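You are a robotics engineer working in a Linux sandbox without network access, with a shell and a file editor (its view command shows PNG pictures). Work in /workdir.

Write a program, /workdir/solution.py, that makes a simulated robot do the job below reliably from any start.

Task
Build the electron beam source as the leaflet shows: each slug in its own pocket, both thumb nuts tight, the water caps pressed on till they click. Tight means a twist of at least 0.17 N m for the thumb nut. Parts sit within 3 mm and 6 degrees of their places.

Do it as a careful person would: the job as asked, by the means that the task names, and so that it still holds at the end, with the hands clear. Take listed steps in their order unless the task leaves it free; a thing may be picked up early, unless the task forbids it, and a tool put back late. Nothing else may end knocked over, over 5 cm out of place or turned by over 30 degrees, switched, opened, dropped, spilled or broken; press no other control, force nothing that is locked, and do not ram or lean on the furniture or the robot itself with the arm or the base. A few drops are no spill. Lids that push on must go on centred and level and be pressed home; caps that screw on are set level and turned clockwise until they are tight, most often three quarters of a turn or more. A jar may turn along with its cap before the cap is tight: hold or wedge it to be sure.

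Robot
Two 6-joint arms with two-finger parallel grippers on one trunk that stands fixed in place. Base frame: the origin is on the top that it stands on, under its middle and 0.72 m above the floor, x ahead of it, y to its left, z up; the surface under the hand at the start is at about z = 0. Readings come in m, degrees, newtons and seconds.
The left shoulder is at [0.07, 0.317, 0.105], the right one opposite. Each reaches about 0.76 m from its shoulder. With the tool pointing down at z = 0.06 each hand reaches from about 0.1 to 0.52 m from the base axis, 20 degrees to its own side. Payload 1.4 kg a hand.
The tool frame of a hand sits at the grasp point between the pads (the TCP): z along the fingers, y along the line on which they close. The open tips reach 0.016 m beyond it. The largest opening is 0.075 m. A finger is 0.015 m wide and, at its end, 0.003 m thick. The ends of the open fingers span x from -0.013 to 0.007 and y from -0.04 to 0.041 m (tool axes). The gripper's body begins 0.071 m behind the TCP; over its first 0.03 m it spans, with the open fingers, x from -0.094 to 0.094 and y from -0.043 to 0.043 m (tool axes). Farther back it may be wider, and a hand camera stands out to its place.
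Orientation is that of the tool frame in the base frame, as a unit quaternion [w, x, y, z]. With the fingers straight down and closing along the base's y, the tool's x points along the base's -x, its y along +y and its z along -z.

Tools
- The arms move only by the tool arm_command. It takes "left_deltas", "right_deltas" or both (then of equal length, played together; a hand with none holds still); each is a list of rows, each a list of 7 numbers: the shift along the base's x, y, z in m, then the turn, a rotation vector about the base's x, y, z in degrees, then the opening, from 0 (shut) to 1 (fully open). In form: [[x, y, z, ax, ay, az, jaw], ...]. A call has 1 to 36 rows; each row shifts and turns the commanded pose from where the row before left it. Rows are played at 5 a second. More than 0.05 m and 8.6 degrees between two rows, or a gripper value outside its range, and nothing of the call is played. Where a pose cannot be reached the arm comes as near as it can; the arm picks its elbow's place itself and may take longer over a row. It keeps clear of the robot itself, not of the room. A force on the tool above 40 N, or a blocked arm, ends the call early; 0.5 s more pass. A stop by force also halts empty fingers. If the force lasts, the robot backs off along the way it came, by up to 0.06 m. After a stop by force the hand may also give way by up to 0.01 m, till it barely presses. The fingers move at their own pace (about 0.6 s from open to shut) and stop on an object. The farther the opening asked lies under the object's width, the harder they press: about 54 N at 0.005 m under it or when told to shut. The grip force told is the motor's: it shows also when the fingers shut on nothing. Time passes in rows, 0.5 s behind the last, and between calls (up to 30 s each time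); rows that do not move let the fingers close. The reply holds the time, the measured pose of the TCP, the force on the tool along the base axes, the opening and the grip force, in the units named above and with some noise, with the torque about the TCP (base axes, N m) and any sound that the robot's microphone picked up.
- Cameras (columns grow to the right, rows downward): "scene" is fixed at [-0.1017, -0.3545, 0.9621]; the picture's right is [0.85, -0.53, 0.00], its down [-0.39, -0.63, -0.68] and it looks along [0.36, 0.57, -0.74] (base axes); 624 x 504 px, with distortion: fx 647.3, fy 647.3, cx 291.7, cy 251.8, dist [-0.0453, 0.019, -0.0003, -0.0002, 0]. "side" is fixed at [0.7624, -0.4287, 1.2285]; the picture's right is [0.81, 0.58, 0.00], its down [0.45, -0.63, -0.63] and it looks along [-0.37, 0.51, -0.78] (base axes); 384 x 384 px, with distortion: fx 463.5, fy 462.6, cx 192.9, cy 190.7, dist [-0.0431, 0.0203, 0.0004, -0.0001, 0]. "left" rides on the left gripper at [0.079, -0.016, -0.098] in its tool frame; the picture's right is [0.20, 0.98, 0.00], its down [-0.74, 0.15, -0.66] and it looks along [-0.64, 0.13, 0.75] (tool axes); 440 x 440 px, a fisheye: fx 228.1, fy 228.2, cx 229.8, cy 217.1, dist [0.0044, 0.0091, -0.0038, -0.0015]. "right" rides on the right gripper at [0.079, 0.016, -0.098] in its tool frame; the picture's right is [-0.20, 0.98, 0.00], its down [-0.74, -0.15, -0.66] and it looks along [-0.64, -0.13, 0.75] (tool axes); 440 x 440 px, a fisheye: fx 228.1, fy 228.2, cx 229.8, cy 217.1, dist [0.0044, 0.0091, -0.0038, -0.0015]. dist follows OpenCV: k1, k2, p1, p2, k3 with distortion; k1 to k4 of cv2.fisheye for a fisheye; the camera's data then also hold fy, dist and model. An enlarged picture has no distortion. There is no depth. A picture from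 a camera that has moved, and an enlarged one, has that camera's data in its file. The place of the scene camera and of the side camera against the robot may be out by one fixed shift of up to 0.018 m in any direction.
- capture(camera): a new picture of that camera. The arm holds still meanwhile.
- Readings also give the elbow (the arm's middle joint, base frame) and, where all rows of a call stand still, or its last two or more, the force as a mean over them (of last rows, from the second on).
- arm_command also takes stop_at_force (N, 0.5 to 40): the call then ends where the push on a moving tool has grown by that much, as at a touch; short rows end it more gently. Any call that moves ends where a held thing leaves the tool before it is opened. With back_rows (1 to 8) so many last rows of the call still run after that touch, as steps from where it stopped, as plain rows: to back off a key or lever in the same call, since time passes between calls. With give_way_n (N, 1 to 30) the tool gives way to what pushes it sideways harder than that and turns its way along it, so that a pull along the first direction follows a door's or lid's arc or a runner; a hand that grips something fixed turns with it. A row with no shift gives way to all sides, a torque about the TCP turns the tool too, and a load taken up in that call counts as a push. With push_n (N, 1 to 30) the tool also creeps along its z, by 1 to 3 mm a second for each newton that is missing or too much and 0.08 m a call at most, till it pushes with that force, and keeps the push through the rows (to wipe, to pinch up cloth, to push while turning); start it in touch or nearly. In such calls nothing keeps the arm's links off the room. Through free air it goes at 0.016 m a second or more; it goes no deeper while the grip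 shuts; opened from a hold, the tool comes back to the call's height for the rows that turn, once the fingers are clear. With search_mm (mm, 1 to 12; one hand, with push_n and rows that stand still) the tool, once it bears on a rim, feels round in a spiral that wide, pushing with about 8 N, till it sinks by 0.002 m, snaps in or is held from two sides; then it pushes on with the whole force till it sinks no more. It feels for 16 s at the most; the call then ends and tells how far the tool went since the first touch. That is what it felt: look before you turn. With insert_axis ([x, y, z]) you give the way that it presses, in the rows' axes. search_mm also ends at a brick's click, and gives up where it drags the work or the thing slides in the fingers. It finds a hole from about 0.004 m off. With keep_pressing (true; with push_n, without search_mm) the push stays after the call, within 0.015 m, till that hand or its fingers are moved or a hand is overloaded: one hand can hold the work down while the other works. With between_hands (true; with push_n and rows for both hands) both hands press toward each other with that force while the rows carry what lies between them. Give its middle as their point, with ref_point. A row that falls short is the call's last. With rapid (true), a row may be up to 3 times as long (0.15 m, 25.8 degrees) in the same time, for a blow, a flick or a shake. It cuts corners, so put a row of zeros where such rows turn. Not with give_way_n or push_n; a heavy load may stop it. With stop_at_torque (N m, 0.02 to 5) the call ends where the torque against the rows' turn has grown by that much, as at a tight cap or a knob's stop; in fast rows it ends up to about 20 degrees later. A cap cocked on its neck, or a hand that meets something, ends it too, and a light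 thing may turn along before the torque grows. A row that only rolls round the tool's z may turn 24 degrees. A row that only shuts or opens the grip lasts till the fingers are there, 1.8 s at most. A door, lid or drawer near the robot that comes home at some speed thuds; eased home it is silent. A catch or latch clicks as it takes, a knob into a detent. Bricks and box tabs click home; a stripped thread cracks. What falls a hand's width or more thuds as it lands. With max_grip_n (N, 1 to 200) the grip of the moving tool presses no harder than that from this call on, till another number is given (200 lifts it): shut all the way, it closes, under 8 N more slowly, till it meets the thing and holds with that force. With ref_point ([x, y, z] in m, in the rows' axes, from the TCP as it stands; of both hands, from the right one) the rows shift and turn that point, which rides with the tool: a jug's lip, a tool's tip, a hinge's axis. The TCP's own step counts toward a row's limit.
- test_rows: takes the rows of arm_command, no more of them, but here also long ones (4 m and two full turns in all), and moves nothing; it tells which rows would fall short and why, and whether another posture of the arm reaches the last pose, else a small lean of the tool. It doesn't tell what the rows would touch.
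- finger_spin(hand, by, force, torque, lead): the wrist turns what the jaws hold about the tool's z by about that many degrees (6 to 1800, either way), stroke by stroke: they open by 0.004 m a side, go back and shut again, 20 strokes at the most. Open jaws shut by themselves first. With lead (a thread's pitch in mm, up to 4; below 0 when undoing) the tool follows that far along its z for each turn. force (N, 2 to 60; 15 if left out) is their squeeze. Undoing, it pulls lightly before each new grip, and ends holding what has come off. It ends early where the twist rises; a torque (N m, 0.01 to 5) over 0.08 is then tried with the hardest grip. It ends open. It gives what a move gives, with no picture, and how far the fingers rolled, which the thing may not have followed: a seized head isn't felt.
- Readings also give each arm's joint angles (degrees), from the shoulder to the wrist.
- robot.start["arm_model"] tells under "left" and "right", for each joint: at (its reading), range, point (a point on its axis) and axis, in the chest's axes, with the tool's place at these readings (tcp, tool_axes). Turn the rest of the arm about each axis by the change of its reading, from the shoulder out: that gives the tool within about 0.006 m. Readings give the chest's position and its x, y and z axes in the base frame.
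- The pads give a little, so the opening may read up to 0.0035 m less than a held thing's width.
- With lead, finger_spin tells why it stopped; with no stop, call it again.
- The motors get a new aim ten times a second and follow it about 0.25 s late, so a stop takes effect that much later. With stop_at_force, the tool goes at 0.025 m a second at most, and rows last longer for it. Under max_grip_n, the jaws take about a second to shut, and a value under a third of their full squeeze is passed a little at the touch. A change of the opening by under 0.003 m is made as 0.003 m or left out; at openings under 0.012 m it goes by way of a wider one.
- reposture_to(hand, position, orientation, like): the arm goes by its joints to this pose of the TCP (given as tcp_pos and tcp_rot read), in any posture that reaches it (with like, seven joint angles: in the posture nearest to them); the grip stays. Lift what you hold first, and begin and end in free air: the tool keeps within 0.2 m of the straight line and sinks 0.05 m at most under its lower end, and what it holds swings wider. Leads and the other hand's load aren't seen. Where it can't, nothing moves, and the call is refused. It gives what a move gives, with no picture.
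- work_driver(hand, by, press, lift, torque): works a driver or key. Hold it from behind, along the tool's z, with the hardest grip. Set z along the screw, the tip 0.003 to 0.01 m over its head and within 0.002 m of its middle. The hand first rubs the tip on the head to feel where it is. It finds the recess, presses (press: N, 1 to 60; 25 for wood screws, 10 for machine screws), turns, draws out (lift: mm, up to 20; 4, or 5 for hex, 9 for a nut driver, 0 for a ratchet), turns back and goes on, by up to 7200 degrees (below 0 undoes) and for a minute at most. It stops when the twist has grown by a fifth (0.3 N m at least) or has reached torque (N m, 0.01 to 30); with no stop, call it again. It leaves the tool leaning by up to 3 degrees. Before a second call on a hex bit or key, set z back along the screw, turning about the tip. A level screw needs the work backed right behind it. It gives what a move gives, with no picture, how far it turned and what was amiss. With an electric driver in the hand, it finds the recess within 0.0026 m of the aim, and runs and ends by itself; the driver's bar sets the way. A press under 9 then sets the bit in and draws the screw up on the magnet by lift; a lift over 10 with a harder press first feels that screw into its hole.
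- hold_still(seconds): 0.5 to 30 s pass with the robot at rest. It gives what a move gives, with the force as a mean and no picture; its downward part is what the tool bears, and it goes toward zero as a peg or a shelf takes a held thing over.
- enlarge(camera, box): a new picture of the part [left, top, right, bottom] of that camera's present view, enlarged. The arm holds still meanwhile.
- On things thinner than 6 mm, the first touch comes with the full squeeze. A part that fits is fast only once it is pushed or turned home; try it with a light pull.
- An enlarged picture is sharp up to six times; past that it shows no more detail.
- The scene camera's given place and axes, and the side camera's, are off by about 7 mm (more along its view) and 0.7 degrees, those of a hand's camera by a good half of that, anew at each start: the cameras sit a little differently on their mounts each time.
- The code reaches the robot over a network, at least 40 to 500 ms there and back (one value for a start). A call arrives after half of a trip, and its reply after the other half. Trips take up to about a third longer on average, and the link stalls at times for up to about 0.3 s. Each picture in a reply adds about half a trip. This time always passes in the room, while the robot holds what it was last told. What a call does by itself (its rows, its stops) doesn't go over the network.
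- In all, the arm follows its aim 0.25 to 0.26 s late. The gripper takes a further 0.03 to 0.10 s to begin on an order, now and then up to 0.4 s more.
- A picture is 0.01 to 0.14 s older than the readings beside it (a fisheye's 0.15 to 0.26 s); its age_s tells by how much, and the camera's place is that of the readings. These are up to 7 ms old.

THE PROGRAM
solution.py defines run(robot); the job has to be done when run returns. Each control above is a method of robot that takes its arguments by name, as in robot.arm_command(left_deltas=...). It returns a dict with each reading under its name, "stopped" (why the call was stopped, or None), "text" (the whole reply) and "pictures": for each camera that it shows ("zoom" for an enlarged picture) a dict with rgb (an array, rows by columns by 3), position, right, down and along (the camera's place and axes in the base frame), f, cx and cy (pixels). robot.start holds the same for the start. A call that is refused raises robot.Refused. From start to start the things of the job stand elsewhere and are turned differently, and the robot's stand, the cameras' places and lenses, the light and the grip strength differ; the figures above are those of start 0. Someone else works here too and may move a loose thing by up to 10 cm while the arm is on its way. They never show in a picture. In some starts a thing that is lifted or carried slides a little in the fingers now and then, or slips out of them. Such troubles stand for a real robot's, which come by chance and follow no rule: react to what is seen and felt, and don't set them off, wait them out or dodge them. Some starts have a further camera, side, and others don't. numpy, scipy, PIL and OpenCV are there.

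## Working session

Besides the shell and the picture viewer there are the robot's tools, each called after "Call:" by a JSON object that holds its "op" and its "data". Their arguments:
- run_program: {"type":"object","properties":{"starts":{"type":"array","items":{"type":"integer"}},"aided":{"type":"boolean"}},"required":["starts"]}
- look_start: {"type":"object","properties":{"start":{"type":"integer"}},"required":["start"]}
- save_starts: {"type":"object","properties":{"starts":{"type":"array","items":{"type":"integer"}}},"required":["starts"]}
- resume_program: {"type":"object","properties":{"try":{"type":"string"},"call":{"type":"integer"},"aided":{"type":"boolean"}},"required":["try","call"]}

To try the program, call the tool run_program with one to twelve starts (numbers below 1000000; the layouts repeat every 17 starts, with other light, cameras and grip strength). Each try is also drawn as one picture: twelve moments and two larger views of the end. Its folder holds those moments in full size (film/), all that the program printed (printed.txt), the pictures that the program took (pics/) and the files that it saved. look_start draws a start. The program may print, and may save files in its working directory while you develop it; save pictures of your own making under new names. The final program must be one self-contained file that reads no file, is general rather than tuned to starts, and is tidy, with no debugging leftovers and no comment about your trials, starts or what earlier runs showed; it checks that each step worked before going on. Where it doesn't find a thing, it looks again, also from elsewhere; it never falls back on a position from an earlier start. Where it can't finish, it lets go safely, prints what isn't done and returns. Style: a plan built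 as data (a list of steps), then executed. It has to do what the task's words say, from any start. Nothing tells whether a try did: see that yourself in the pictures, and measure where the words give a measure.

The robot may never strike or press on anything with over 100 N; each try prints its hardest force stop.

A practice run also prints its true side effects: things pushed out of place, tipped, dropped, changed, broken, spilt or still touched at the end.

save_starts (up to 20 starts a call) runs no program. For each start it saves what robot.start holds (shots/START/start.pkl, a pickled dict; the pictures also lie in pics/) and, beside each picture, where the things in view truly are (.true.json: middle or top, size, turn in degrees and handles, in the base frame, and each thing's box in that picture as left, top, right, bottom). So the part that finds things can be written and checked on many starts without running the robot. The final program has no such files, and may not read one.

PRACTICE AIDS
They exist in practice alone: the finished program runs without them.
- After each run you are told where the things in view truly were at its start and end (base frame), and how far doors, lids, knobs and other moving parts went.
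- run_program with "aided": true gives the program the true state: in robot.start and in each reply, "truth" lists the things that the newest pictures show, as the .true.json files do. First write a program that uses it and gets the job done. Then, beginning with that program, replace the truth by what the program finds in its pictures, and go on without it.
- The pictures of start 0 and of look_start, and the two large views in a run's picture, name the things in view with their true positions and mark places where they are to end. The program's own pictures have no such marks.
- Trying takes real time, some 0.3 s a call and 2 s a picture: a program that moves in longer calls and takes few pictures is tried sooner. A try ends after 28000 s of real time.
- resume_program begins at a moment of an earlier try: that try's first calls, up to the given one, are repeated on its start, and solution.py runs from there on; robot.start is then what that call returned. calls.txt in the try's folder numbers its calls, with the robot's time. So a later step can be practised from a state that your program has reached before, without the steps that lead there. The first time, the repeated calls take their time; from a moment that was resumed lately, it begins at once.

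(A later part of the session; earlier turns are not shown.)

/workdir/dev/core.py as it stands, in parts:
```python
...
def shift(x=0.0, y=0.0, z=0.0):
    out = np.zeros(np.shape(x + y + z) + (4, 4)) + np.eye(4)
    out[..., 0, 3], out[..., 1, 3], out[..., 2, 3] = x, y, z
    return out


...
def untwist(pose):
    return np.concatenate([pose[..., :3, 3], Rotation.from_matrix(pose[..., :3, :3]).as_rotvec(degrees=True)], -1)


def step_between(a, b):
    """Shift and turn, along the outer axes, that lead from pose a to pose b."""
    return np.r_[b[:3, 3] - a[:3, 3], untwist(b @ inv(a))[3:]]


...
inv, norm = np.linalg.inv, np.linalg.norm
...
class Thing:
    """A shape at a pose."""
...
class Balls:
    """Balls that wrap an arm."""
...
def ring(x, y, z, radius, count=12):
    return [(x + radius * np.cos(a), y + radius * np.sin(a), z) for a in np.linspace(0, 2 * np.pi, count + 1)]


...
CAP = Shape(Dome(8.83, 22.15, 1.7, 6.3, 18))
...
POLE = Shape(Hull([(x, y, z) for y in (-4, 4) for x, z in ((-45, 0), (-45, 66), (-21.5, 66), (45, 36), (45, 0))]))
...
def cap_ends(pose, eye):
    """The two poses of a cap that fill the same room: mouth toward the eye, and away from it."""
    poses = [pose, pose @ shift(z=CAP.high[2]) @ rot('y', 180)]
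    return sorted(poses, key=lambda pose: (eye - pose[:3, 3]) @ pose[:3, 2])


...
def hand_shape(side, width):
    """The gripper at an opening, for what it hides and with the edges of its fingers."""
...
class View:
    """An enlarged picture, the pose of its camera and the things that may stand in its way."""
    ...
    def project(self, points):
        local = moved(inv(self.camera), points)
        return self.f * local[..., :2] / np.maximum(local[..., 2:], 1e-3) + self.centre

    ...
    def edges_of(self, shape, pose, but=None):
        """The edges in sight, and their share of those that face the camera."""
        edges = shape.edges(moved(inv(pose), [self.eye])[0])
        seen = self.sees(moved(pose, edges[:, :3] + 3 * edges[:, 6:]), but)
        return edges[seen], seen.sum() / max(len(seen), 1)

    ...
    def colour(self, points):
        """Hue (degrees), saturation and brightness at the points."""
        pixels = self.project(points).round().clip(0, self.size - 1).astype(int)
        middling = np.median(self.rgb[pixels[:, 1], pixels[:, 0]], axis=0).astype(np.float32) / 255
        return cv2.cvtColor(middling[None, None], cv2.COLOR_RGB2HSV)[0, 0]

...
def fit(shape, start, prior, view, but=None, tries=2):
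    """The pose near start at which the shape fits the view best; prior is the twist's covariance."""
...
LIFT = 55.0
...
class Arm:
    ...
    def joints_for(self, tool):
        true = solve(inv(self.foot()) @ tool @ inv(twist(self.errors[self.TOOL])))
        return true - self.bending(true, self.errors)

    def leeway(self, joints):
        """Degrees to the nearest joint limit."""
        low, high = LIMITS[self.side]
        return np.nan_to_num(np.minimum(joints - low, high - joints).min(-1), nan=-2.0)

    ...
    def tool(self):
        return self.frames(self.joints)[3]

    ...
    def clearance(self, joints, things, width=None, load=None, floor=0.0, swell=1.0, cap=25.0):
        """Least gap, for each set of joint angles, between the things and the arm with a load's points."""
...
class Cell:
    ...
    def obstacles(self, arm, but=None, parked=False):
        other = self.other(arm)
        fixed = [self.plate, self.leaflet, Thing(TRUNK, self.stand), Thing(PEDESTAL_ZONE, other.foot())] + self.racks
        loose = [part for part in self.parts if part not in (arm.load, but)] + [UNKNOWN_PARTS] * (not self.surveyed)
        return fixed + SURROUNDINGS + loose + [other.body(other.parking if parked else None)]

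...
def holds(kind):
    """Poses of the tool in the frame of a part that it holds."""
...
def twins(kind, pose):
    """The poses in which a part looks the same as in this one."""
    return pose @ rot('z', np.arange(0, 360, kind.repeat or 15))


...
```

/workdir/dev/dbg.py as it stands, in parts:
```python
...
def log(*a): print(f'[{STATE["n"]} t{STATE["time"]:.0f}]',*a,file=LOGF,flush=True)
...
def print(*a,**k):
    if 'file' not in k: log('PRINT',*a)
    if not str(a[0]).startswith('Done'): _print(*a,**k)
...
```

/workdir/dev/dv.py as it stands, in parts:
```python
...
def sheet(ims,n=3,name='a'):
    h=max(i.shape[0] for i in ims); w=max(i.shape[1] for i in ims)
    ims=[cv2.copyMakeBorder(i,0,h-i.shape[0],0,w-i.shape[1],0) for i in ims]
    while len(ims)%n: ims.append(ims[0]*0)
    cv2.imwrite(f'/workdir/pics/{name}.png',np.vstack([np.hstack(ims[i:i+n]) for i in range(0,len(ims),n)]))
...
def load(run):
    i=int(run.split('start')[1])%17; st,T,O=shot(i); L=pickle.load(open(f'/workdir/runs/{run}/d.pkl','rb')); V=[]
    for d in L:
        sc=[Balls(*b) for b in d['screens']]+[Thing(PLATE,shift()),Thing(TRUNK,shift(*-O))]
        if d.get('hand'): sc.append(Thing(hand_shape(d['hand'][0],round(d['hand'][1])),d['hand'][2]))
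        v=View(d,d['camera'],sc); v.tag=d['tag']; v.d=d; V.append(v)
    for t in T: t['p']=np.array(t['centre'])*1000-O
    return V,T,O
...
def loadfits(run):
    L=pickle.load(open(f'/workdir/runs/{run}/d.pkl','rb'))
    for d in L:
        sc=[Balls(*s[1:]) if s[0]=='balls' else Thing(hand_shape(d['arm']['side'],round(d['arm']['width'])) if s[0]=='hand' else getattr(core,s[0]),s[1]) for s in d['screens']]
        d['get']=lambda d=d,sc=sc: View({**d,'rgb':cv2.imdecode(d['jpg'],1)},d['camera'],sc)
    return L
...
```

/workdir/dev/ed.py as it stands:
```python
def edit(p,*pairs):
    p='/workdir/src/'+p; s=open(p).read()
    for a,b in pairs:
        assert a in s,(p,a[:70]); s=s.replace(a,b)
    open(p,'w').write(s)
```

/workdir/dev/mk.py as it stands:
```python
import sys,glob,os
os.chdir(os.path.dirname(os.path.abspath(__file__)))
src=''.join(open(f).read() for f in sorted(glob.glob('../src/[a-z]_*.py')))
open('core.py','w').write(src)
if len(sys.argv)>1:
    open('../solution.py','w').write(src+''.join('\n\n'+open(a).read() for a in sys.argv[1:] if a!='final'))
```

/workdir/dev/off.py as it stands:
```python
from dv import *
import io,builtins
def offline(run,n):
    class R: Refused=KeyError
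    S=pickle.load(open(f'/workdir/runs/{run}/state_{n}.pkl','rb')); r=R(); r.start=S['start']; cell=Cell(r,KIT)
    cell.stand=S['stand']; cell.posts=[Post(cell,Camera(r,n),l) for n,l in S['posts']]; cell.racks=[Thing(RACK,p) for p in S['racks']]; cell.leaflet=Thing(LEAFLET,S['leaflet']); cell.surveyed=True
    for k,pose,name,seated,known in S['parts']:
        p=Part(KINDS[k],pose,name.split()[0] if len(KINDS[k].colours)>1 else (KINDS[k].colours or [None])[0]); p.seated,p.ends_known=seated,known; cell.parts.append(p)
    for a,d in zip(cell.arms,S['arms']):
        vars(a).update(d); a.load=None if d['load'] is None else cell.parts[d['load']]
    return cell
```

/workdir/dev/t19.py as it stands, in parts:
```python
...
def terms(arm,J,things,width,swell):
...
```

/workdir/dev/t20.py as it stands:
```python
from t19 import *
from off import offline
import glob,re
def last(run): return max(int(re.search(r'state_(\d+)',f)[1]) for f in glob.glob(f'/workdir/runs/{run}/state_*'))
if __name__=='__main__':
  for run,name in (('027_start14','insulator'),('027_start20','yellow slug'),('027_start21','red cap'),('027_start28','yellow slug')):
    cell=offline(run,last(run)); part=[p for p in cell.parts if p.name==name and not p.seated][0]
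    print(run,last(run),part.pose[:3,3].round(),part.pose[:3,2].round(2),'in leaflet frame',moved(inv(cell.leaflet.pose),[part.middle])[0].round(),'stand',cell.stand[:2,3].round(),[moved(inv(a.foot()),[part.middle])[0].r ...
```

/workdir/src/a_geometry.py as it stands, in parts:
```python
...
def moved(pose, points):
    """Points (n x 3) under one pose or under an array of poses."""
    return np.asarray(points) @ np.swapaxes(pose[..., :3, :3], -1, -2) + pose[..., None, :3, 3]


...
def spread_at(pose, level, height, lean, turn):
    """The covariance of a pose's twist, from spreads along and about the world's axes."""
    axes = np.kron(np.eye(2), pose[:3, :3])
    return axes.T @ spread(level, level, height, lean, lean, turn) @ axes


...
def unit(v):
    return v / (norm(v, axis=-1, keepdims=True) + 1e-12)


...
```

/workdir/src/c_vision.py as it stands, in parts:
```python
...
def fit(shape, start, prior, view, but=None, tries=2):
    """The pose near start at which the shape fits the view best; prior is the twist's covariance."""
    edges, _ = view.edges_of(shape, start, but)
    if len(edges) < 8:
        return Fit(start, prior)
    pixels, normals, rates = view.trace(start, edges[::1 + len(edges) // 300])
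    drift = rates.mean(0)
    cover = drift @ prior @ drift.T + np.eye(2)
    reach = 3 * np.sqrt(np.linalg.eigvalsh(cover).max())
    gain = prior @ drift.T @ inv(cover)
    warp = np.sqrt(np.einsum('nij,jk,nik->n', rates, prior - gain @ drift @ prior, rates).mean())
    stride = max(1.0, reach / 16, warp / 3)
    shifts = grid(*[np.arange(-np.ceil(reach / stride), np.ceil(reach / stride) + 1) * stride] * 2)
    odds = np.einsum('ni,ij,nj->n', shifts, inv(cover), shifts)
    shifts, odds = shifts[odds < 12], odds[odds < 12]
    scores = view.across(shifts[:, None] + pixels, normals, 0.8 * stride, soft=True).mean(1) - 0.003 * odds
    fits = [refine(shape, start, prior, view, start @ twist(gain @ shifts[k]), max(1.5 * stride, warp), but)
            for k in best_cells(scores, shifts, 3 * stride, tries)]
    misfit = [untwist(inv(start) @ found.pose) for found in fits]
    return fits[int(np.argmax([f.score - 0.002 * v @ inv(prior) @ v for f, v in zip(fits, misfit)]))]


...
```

View /workdir/pics/a.png

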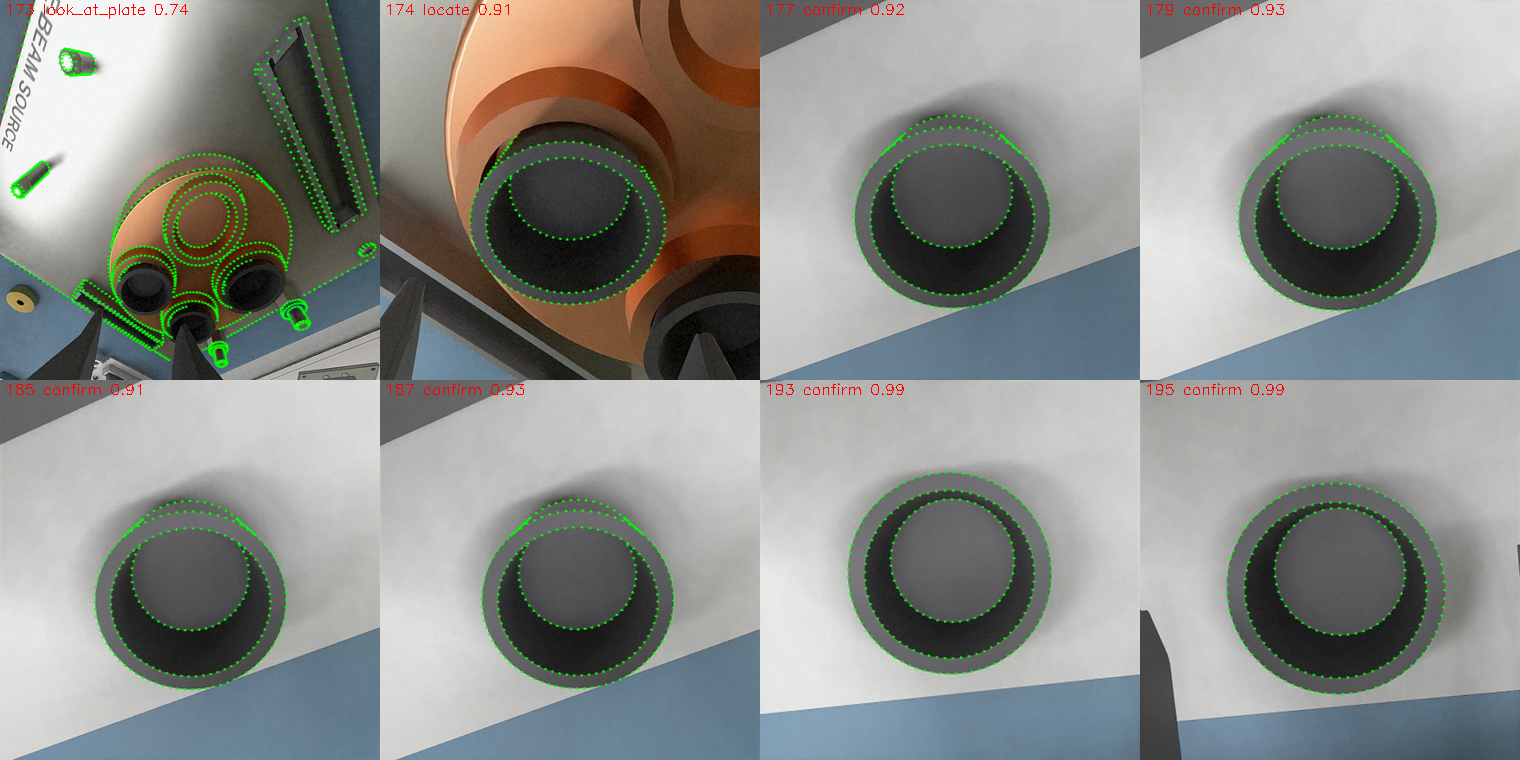

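```bash
cd /workdir/dev; sed -n '179,181p' ../runs/027_start13/calls.txt | cut -c1-400; cat x9.py | head -50; cat > t21.py <<'E'
from t20 import *
cell=offline('027_start13',180); arm=cell.arms[1]; part=min(cell.parts,key=lambda p:norm(p.pose[:2,3]-[-163,-145]))
print(arm.joints.round(1),arm.width,terms(arm,arm.joints,cell.obstacles(arm,part),arm.width,1.0), arm.tool[:3,3],step_between(arm.reading,arm.aim)); print(arm.reply['text'][-700:])
cell=offline('027_start15',652); arm=cell.arms[1]
print(arm.joints.round(1),arm.width,terms(arm,arm.joints,cell.obstacles(arm),arm.width,1.0), arm.tool[:3,3])
cell=offline('027_start28',291); arm=cell.arms[0]; part=[p for p in cell.parts if p.name=='yellow slug'][0]
grips=holds(part.kind); tools=(twins(part.kind,part.pose)[:,None]@grips).reshape(-1,4,4); low=arm.joints_for(tools); high=arm.joints_for(shift(z=LIFT)@tools)
slant=np.degrees(np.arccos(-tools[:,2,2].clip(-1,1))); things=cell.obstacles(arm,part,True)
ok=np.isfinite(low).all(1)&(slant<50)&(arm.leeway(low)>-12)
g=arm.clearance(low[ok],things,28)
for k in np.flatnonzero(ok)[np.argsort(-g)[:10]]: print(slant[k].round(),low[k].round(),high[k].round(),terms(arm,low[k],things,28,1.0))
E
python t21.py
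```

```text
179 251.6 s enlarge
180 252.8 s arm_command
181 253.8 s arm_command
import re
def run(robot):
    try:
        cell=load_state(robot,'/workdir/runs/022_start11/state_295.pkl'); arm=cell.arms[0]; out=[]; rng=np.random.default_rng(0)
        while len(out)<260:
            sw=rng.choice([0,-45,-90,-120,-140,-160,60,120]); j=posture(sw,rng.uniform(50,100),rng.uniform(20,100),rng.uniform(10,45),rng.uniform(-20,20),rng.uniform(-90,90))
            if not arm.leeway(j)>0: continue
            a=posture(-20,150,180,-25,0,0); b=a.copy(); b[0]=j[0]
            c=solve(shift(z=60)@shift(*35*unit(links(j)[3][:3,3]*[1,1,0]))@links(j)[3])
            if not arm.leeway(c)>0: c=j+[0,0,-22,8,0,0]
            if not arm.leeway(c)>0: continue
            js=np.vstack([np.linspace(arm.joints,a,4)[1:],np.linspace(a,b,7)[1:],np.linspace(b,c,6)[1:],np.linspace(c,j,23)[1:]]); rd=[arm.reading]+list(arm.root@links(js)[3])
            rows=[[*map(float,s[:3]/1000),*map(float,s[3:]),0.4] for s in (step_between(a,b) for a,b in zip(rd,rd[1:]))]
            try: t=robot.test_rows(left_deltas=rows)['text']
            except robot.Refused as e: continue
            out.append((js,[int(v) for v in re.findall(r'\d+',t.split('(')[0])],t))
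        pickle.dump(out,open('guard.pkl','wb'))
    finally: finish()
[ 27.1 -27.1 136.9  74.5   0.9 -40.5] 59.1 ped:12.2(b118,r16) t0:30.0(b0,r42) [-162.98 -146.1    74.44] [ -2.53  -0.06 -70.83  -0.83  -0.11  -1.67]
gles: [-0.2, -10.2, 0.0, 108.0, 77.6, 90.1, -0.2]
left_elbow: [0.033, 0.3, 0.365]
right_tcp_pos: [0.134, -0.2272, 0.0767]
right_tcp_rot: [-0.036, 0.117, 0.992, -0.015]
right_contact_force: [0.3, -0.1, 0.2]
right_wrist_torque: [0.0, 0.04, 0.04]
right_width: 0.0591
right_grasp_force: 0.1
right_joint angles: [27.1, -27.0, 0.0, 136.9, 74.5, 89.1, 40.6]
right_elbow: [-0.0291, -0.3461, 0.34]
right hand out of reach, approached as far as the arm can: row 2 (row 2: the arm would meet the robot's body; short by 0.006 m and 0.0 degrees)
right joints allow a turn about the tool's z of: [0.0, -40.0]
chest position: [-0.0001, 0.0002, 0.1049]
chest axes: [[1.0, 0.0, 0.0], [0.0, 1.0, 0.0], [0.0, 0.0, 1.0]]
[-45.   -7.9 131.8  80.5  10.9 -18.2] 55.300000000000004 ped:8.7(b22,r2) own:24.2(b-1,r12) [-196.75 -355.96   81.09]
45.0 [-138.   20.  132.   76.   -5.   12.] [-138.   11.  127.   90.   -5.   12.] ped:3.6(b23,r2) floor:3.6(b95,r14)
38.0 [-129.   10.  137.   73.   -8.   18.] [-129.    2.  130.   87.   -8.   18.] ped:0.9(b23,r2) own:6.5(b-1,r12)
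45.0 [-128.   18.  134.   75.   -9.   16.] [-128.    9.  129.   89.   -9.   16.] ped:0.9(b23,r2) floor:3.6(b95,r14)
38.0 [-139.   12.  134.   74.   -5.   13.] [-139.    4.  128.   88.   -5.   13.] own:0.2(b-1,r12) ped:3.7(b23,r2)
45.0 [-148.   21.  130.   77.   -2.    9.] [-148.   12.  125.   90.   -2.    9.] own:-0.6(b-1,r12) floor:3.6(b95,r14)
30.0 [-130.    1.  140.   71.   -7.   20.] [-130.   -6.  132.   85.   -7.   20.] ped:-1.3(b122,r24) own:3.9(b-1,r12)
20.0 [-124.  -13.  146.   69.   -7.   30.] [-124.  -18.  136.   84.   -7.   30.] ped:-1.4(b122,r24) floor:15.2(b15,r2)
30.0 [-121.   -2.  142.   70.   -9.   25.] [-121.   -8.  134.   85.   -9.   25.] ped:-3.8(b115,r16) own:13.0(b-1,r12)
45.0 [-118.   16.  137.   74.  -12.   19.] [-118.    7.  132.   88.  -12.   19.] ped:-5.3(b115,r16) t2:-4.5(b10,r48)
45.0 [-158.   21.  130.   77.    2.    5.] [-158.   13.  125.   90.    2.    5.] own:-5.3(b-1,r12) floor:3.6(b94,r14)
```

```bash
cd /workdir/dev; sed -n '/^class Dome/,/^class /p' ../src/a_geometry.py | head -40; cat > t22.py <<'E'
from dv import *
import glob
ims=[]; keep=[]
for run in sorted(glob.glob('/workdir/runs/02[027]_start*/d.pkl')):
    r=run.split('/')[-2]; L=loadfits(r); log=open(f'/workdir/runs/{r}/log.txt').read().split('\n')
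    for k,l in enumerate(log):
        if ' LEG ' in l and 'cap' in l and 'fit confirm CAP' in log[k-1]:
            n=int(log[k-1][1:].split()[0]); d=[d for d in L if d['n']==n and d['shape']=='CAP'][-1]; v=d['get'](); pose=d['pose']
            facing,averted=cap_ends(pose,v.eye); c=unit(v.eye-facing[:3,3])@-facing[:3,2]
            if c<0.3: continue
            pts=np.vstack([ring(0,0,0,r,24) for r in (1.5,3,4.2,5.3,6.2)]); px=v.project(moved(facing,pts)).round().astype(int).clip(0,v.size-1)
            val=cv2.GaussianBlur(v.rgb,(0,0),2).max(2)[px[:,1],px[:,0]].astype(float); lo,hi=np.percentile(val,[8,92])
            e=ring(0,0,0,6.3,48); 
            print(r,n,l.split()[3],'cos',round(c,2),'lo/hi',round(lo/hi,2),round(lo),round(hi),'hole/rim',round(v.colour(moved(facing,ring(0,0,0,2.5)))[2]/v.colour(moved(facing,ring(0,0,0,7.5)))[2],2))
            im=cv2.resize(v.rgb[...,::-1],(190,190)); cv2.putText(im,f'{r[1:3]}.{r[9:]} {lo/hi:.2f}',(4,14),0,.5,(0,255,255),1); ims.append(im)
sheet(ims,8)
E
python t22.py | awk '{print $1,$2,$3,$5,$7,$8,$9,$11}' | column -c 200
```

```text
class Dome(Lathe):
    """A cup that stands upside down, with a rounded shoulder."""

    def __init__(self, radius, height, fillet, bore, depth):
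        super().__init__([(0, height), (radius - fillet, height), (radius, height - fillet), (radius, 0),
                          (bore, 0), (bore, depth), (0, depth)], pitch=1)
        self.fillet, self.mouth = fillet, self.fixed[self.fixed[:, 2] < 1]
        self.hubs = self.fixed[self.fixed[:, 2] > height - 1e-6] - [0, 0, fillet, 0, 0, 0, 0, 0, 0]

    def edges(self, eye):
        """The mouth, and the side and the shoulder where they turn away from the eye."""
        radial, sight = unit(self.hubs[:, :3] * [1, 1, 0]), unit(eye - self.hubs[:, :3])
        out, up = (sight * radial).sum(1)[:, None], sight[:, 2:]
        normals = unit(np.abs(up) * radial + np.abs(out) * [0, 0, 1])
        shoulder = np.c_[self.hubs[:, :3] + self.fillet * normals, unit(np.cross(normals, sight)), 0.15 * normals]
        return np.vstack([self.mouth, shoulder[(out * up)[:, 0] < 0], super().edges(eye)[len(self.fixed):]])


class Shape:bash: column: command not found
```

View /workdir/pics/a.png

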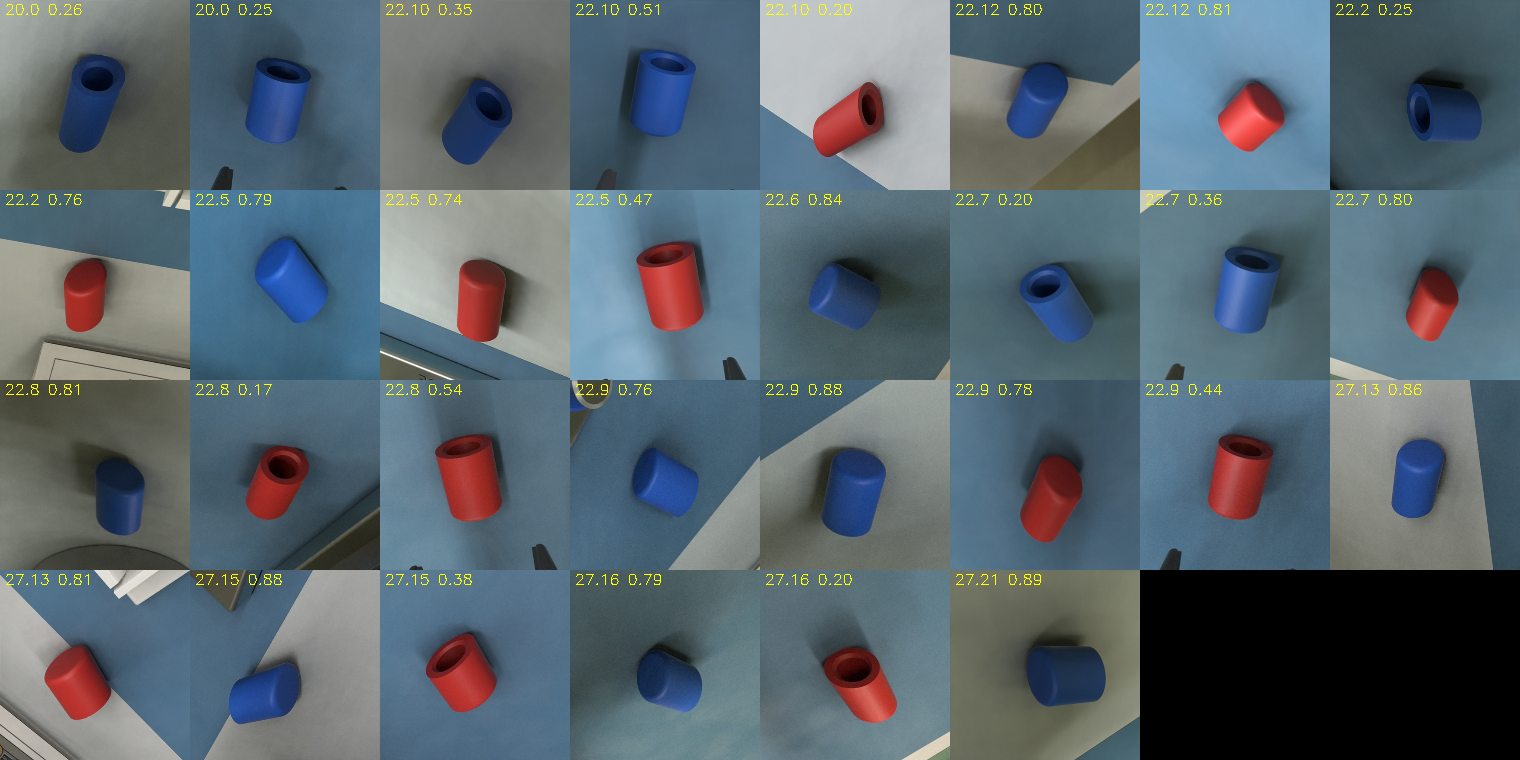

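```bash
cd /workdir/dev; sed -n '/^class Lathe/,/^class Dome/p' ../src/a_geometry.py; cat > t22.py <<'E'
from dv import *
import glob,os
if not os.path.exists('caps.pkl'):
  keep=[]
  for run in sorted(glob.glob('/workdir/runs/02[027]_start*/d.pkl')):
    r=run.split('/')[-2]; L=pickle.load(open(run,'rb')); log=open(f'/workdir/runs/{r}/log.txt').read().split('\n')
    for k,l in enumerate(log):
        if ' LEG ' in l and 'cap' in l and 'fit confirm CAP' in log[k-1]:
            n=int(log[k-1][1:].split()[0]); keep.append((r,[d for d in L if d['n']==n and d['shape']=='CAP'][-1]))
  pickle.dump(keep,open('caps.pkl','wb'))
out=[]
for r,d in pickle.load(open('caps.pkl','rb')):
    v=View({**d,'rgb':cv2.imdecode(d['jpg'],1)},d['camera']); facing,averted=cap_ends(d['pose'],v.eye); c=unit(v.eye-facing[:3,3])@-facing[:3,2]
    if c<.3: continue
    pts=np.vstack([ring(0,0,0,r,24) for r in (1.5,3,4.2,5.5)]); px=v.project(moved(facing,pts)).round().astype(int).clip(0,v.size-1)
    val=cv2.GaussianBlur(v.rgb,(0,0),2).max(2)[px[:,1],px[:,0]].astype(float); lo,hi=np.percentile(val,[8,92])
    ev=[]
    for p in (facing,averted):
        f=fit(CAP,p,spread_at(p,.7,.5,.5,2),v); ev.append((f.score-.5)*len(v.edges_of(CAP,f.pose)[0]))
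    out.append((round(lo/hi,2),round(c,2),round(ev[0]-ev[1])))
print(' '.join(f'{a}/{b}/{c}' for a,b,c in sorted(out)))
E
python t22.py
```

```text
class Lathe:
    """A round, upright body. Its outline (r, z) runs outward and down, with the air on its left."""

    def __init__(self, outline, x=0.0, y=0.0, pitch=1.5):
        self.outline, self.at, self.pitch = np.array(outline, float), np.array([x, y, 0.0]), pitch
        self.normals = unit(np.diff(self.outline, axis=0))[:, ::-1] * [-1, 1]
        self.radius, self.bottom, self.top = self.outline[:, 0].max(), *np.sort(self.outline[:, 1])[[0, -1]]
        self.corners = self.at + grid([-self.radius, self.radius], [-self.radius, self.radius], [self.bottom, self.top])
        rows = [np.zeros((0, 9))]
        for k, (r, z) in enumerate(self.outline):
            if r > 0 and pitch:
                count = max(12, int(2 * np.pi * r / pitch))
                angle = (np.arange(count) + 0.5) * 2 * np.pi / count
                c, s, one = np.cos(angle), np.sin(angle), np.ones(count)
                out, up = 0.15 * unit(self.normals[max(k - 1, 0):k + 1].sum(0))
                rows.append(np.c_[x + r * c, y + r * s, z * one, -s, c, 0 * one, out * c, out * s, up * one])
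        self.fixed = np.vstack(rows)

    def edges(self, eye):
        """The circles, and the sides where they turn away from the eye."""
        rows, eye = [self.fixed], eye - self.at
        for (r0, z0), (r1, z1), (out, up) in zip(self.outline, self.outline[1:], self.normals):
            cosine = (r0 - up * (eye[2] - z0) / out) / (norm(eye[:2]) + 1e-9) if out > 0.9 else 2
            if self.pitch and abs(cosine) < 1 and z0 - z1 > 3:
                for angle in np.arctan2(eye[1], eye[0]) + np.array([-1, 1]) * np.arccos(cosine):
                    way = np.array([np.cos(angle), np.sin(angle), 0])
                    side = line(self.at + r0 * way + [0, 0, z0], self.at + r1 * way + [0, 0, z1], self.pitch)
                    side[:, 6:] = 0.15 * way
                    rows.append(side)
        return np.vstack(rows)

    def hides(self, points, eye):
        p, d = points - self.at, eye - points + 1e-9
        pp, pd, dd = (p[:, :2] ** 2).sum(1), (p[:, :2] * d[:, :2]).sum(1), (d[:, :2] ** 2).sum(1)
        hidden = np.zeros(len(p), bool)
        for (r0, z0), (r1, z1) in zip(self.outline, self.outline[1:]):
            if abs(z1 - z0) < 1e-6:
                t = (z0 - p[:, 2]) / d[:, 2]
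                square = pp + 2 * t * pd + t * t * dd
                hidden |= (t > 0) & (t < 1) & ((square - r0 * r0) * (square - r1 * r1) <= 0)
                continue
            slope = (r1 - r0) / (z1 - z0)
            radius, rate = r0 + slope * (p[:, 2] - z0), slope * d[:, 2]
            a, b = dd - rate * rate + 1e-9, pd - radius * rate
            square = b * b - a * (pp - radius * radius)
            for root in (-1, 1):
                t = (root * np.sqrt(np.abs(square)) - b) / a
                z = p[:, 2] + t * d[:, 2]
                hidden |= (square > 0) & (t > 0) & (t < 1) & ((z - z0) * (z - z1) <= 0)
        return hidden

    def distance(self, points):
        out = (norm(points[:, :2] - self.at[:2], axis=1) - self.radius).clip(0)
        up = np.maximum(points[:, 2] - self.top, self.bottom - points[:, 2])
        return np.where(out > 0, np.hypot(out, up.clip(0)), up)


class Dome(Lathe):
0.16/0.71/23 0.2/0.6/29 0.22/0.72/25 0.23/0.45/31 0.24/0.39/33 0.25/0.51/34 0.3/0.57/20 0.34/0.61/27 0.35/0.39/31 0.41/0.56/29 0.43/0.38/32 0.46/0.37/38 0.49/0.38/36 0.54/0.35/39 0.78/0.45/-22 0.79/0.47/-19 0.8/0.7/-15 0.82/0.65/-16 0.82/0.73/-14 0.83/0.67/-20 0.83/0.74/-19 0.84/0.57/-22 0.84/0.66/-16 0.85/0.49/-18 0.87/0.49/-16 0.88/0.45/-14 0.89/0.54/-15 0.89/0.55/-16 0.89/0.6/-15 0.91/0.57/-24
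```

```bash
cd /workdir/dev; cat > t23.py <<'E'
from dv import *
import glob,os,core
if not os.path.exists('poles.pkl'):
  keep=[]
  for run in sorted(glob.glob('/workdir/runs/02[27]_start*/d.pkl')):
    r=run.split('/')[-2]; keep+=[(r,d) for d in pickle.load(open(run,'rb')) if d['shape']=='POLE' and d['who']=='confirm' and not (r=='027_start23' and d['n']>371)]
  pickle.dump(keep,open('poles.pkl','wb'))
def mk(d):
    sc=[Balls(*s[1:]) if s[0]=='balls' else Thing(hand_shape(d['arm']['side'],round(d['arm']['width'])) if s[0]=='hand' else getattr(core,s[0]),s[1]) for s in d['screens']]
    return View({**d,'rgb':cv2.imdecode(d['jpg'],1)},d['camera'],sc)
if __name__=='__main__':
  rows=[]
  for r,d in pickle.load(open('poles.pkl','rb')):
    v=mk(d); a=fit(POLE,d['start'],d['prior'],v); b=fit(POLE,d['start'],d['prior'],v,None,6)
    rows.append((min(a.weakest,b.weakest),f"{r[1:3]}.{r[9:]} {d['n']} z{d['start'][2,3]:.0f} | {a.score:.2f} w{a.weakest:.2f} {untwist(inv(d['start'])@a.pose)[:2].round(1)} | {b.score:.2f} w{b.weakest:.2f} {untwist(inv(d['start'])@b.pose)[:2].round(1)}"))
  rows.sort(); print(len(rows)); print('\n'.join(r[1] for r in rows[:14]))
E
python t23.py; python - <<'E'
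from ed import edit
edit('c_vision.py',("[f.score - 0.002 * v @ inv(prior) @ v for f, v in zip(fits, misfit)]","[0.7 * f.score + 0.3 * f.weakest - 0.002 * v @ inv(prior) @ v for f, v in zip(fits, misfit)]"))
E
python mk.py; python t23.py
```

```text
126
22.1 582 z0 | 0.47 w0.05 [ 8.5 -3.1] | 0.47 w0.02 [ 0.1 -3. ]
22.1 699 z0 | 0.48 w0.03 [13.7 -3.7] | 0.48 w0.02 [ 9.8 -3.7]
22.1 410 z0 | 0.40 w0.05 [-3.8 -3. ] | 0.41 w0.03 [-0.8 -3. ]
22.1 527 z0 | 0.53 w0.25 [-8.3  3.8] | 0.48 w0.03 [1.6 5.6]
22.1 410 z0 | 0.40 w0.05 [-3.6 -3.1] | 0.41 w0.03 [-0. -3.]
22.1 582 z0 | 0.47 w0.05 [ 8.6 -3.1] | 0.48 w0.03 [ 3.8 -3.1]
22.1 699 z0 | 0.49 w0.04 [19.  -3.8] | 0.47 w0.03 [10.5 -3.8]
22.1 461 z0 | 0.48 w0.04 [ 8.3 -4.3] | 0.48 w0.03 [ 8.1 -4.4]
22.1 603 z0 | 0.49 w0.03 [ 8.2 -3.7] | 0.49 w0.03 [ 8.2 -3.7]
22.1 461 z0 | 0.48 w0.03 [ 7.9 -4.3] | 0.48 w0.06 [ 2.8 -4.2]
22.1 603 z0 | 0.48 w0.03 [ 7.8 -3.8] | 0.48 w0.03 [ 7.5 -3.8]
22.1 556 z0 | 0.47 w0.05 [ 9.5 -4. ] | 0.46 w0.07 [ 3.7 -3.9]
22.1 556 z0 | 0.48 w0.06 [11.2 -4.1] | 0.48 w0.06 [11.2 -4.1]
22.1 432 z0 | 0.45 w0.09 [10.8 -4.4] | 0.45 w0.09 [10.8 -4.4]
126
22.1 582 z0 | 0.47 w0.05 [ 8.5 -3.1] | 0.47 w0.02 [ 0.1 -3. ]
22.1 699 z0 | 0.48 w0.03 [13.7 -3.7] | 0.48 w0.02 [ 9.8 -3.7]
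22.1 699 z0 | 0.49 w0.04 [19.  -3.8] | 0.47 w0.03 [10.5 -3.8]
22.1 603 z0 | 0.49 w0.03 [ 8.2 -3.7] | 0.47 w0.06 [ 5.3 -3.8]
22.1 461 z0 | 0.48 w0.03 [ 7.9 -4.3] | 0.48 w0.06 [ 2.8 -4.2]
22.1 603 z0 | 0.48 w0.03 [ 7.8 -3.8] | 0.47 w0.05 [ 5.4 -3.8]
22.1 461 z0 | 0.48 w0.04 [ 8.3 -4.3] | 0.48 w0.05 [ 2.9 -4.3]
22.1 582 z0 | 0.47 w0.05 [ 8.6 -3.1] | 0.47 w0.05 [ 8.6 -3.1]
22.1 410 z0 | 0.40 w0.05 [-3.6 -3.1] | 0.40 w0.05 [-3.6 -3.1]
22.1 410 z0 | 0.40 w0.05 [-3.8 -3. ] | 0.40 w0.05 [-3.8 -3. ]
22.1 556 z0 | 0.47 w0.05 [ 9.5 -4. ] | 0.46 w0.07 [ 3.7 -3.9]
22.1 556 z0 | 0.48 w0.06 [11.2 -4.1] | 0.48 w0.06 [11.2 -4.1]
22.1 432 z0 | 0.45 w0.09 [10.8 -4.4] | 0.45 w0.09 [10.8 -4.4]
22.1 432 z0 | 0.46 w0.10 [10.9 -4.5] | 0.46 w0.10 [10.9 -4.5]
```

```bash
cd /workdir/dev; sed -i "s/^    v=mk(d); a=fit/    if r=='022_start1' and d['n']>398: continue\n    v=mk(d); a=fit/" t23.py; python t23.py; python t23.py | grep "27.23 370"
```

```text
108
27.23 370 z5 | 0.66 w0.43 [ 7.8 -0.3] | 0.83 w0.76 [1.4 0.9]
22.1 385 z0 | 0.71 w0.50 [-0.8 -1.5] | 0.71 w0.50 [-0.7 -1.5]
22.1 387 z0 | 0.80 w0.51 [4.6 0.1] | 0.80 w0.53 [4.7 0.1]
22.9 366 z0 | 0.81 w0.55 [-1.1 -0.3] | 0.81 w0.55 [-1.1 -0.3]
27.17 395 z0 | 0.77 w0.63 [ 1.9 -0.1] | 0.77 w0.63 [ 1.9 -0.1]
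27.14 382 z5 | 0.91 w0.64 [ 0.1 -0.2] | 0.91 w0.64 [ 0.1 -0.2]
22.1 389 z0 | 0.81 w0.66 [-0.6  0.9] | 0.81 w0.66 [-0.6  0.9]
27.14 411 z5 | 0.79 w0.67 [ 0.4 -0.2] | 0.80 w0.68 [ 0.4 -0.1]
22.7 354 z5 | 0.87 w0.68 [ 0.3 -1.4] | 0.87 w0.68 [ 0.3 -1.4]
22.10 397 z5 | 0.81 w0.68 [1.6 3.3] | 0.81 w0.68 [1.6 3.3]
22.8 397 z-0 | 0.76 w0.68 [-0.3 -0.5] | 0.76 w0.68 [-0.3 -0.5]
22.2 407 z5 | 0.82 w0.68 [0.5 1. ] | 0.82 w0.68 [0.5 1. ]
27.14 437 z0 | 0.88 w0.68 [0.2 0.2] | 0.88 w0.68 [0.2 0.2]
22.2 376 z5 | 0.86 w0.69 [-0.3 -1.8] | 0.86 w0.69 [-0.3 -1.8]
27.23 370 z5 | 0.66 w0.43 [ 7.8 -0.3] | 0.83 w0.76 [1.4 0.9]
```

```bash
cd /workdir/dev; grep -n "class Trouble" -A4 ../src/a_geometry.py; sed -n '/^class Shape/,/^class Balls/p' ../src/a_geometry.py | head -60; grep -n "^def " ../src/a_geometry.py | tr '\n' ' '; grep -h -B3 "LOST" ../runs/022_start*/log.txt | cut -c1-150
```

```text
19:class Trouble(Exception):
20-    """Something did not go as intended."""
21-
22-
23-# ------------------------------------------------------------------------------------------ poses
class Shape:
    """A rigid thing, made of bodies and bare edges."""

    def __init__(self, *pieces):
        self.pieces = pieces
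        self.bodies = [piece for piece in pieces if not isinstance(piece, Lines)]
        self.bounds = [(b.corners.mean(0), norm(b.corners - b.corners.mean(0), axis=1).max()) for b in self.bodies]
        self.corners = np.vstack([body.corners for body in self.bodies] or [piece.fixed[:, :3] for piece in pieces])
        self.low, self.high = self.corners.min(0), self.corners.max(0)
        self.middle = (self.low + self.high) / 2

    def edges(self, eye):
        """The edges that the thing does not itself hide from the eye."""
        rows = np.vstack([piece.edges(eye) for piece in self.pieces])
        return rows[~self.hides(rows[:, :3] + rows[:, 6:], eye)]

    def hides(self, points, eye):
        hidden, rays = np.zeros(len(points), bool), unit(points - eye)
        for body, (middle, radius) in zip(self.bodies, self.bounds):
            way = middle - eye
            near = np.flatnonzero(~hidden & (way @ way - (rays @ way) ** 2 < radius ** 2))
            if len(near):
                hidden[near] = body.hides(points[near], eye)
        return hidden

    def distance(self, points):
        return np.min([body.distance(points) for body in self.bodies], axis=0)


class Thing:
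    """A shape at a pose."""

    def __init__(self, shape, pose):
        self.shape, self.pose = shape, pose

    @property
    def middle(self):
        return moved(self.pose, [self.shape.middle])[0]

    @property
    def corners(self):
        return moved(self.pose, self.shape.corners)

    def hides(self, points, eye):
        back = inv(self.pose)
        return self.shape.hides(moved(back, points), moved(back, [eye])[0])

    def gaps(self, points, radii, cap):
        """How far balls are from the thing; anything over cap is given as cap."""
        local, out = moved(inv(self.pose), points), np.full(len(points), float(cap))
        near = np.maximum(self.shape.low - local, local - self.shape.high).max(1) - radii < cap
        if near.any():
            out[near] = np.minimum(self.shape.distance(local[near]) - radii[near], cap)
        return out


class Balls:
25:def rot(axis, degrees): 35:def shift(x=0.0, y=0.0, z=0.0): 41:def twist(v): 48:def untwist(pose): 52:def step_between(a, b): 57:def stepped(pose, step): 63:def moved(pose, points): 68:def frame(right, down, along, position): 74:def tilt(pose): 78:def heading(vector): 82:def spread(*sigmas): 86:def spread_at(pose, level, height, lean, turn): 92:def grid(*axes): 96:def unit(v): 105:def line(a, b, pitch): 150:def block(xs, ys, zs, pitch=2.0): [398 t643] STOP arm_command stopped in row 6 (right hand): the held thing left the tool; the commanded pose is now the measured one
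[398 t643] TEXT {'stopped in row 6 (right hand)': 'the held thing left the tool; the commanded pose is now the measured one'} 
[398 t643] PRINT pole piece: the right arm was stopped: stopped in row 6 (right hand): the held thing left the tool; the commanded pose is now the mea
[398 t643] PRINT LOST pole piece [-116.7  -77.3   72.8]
```

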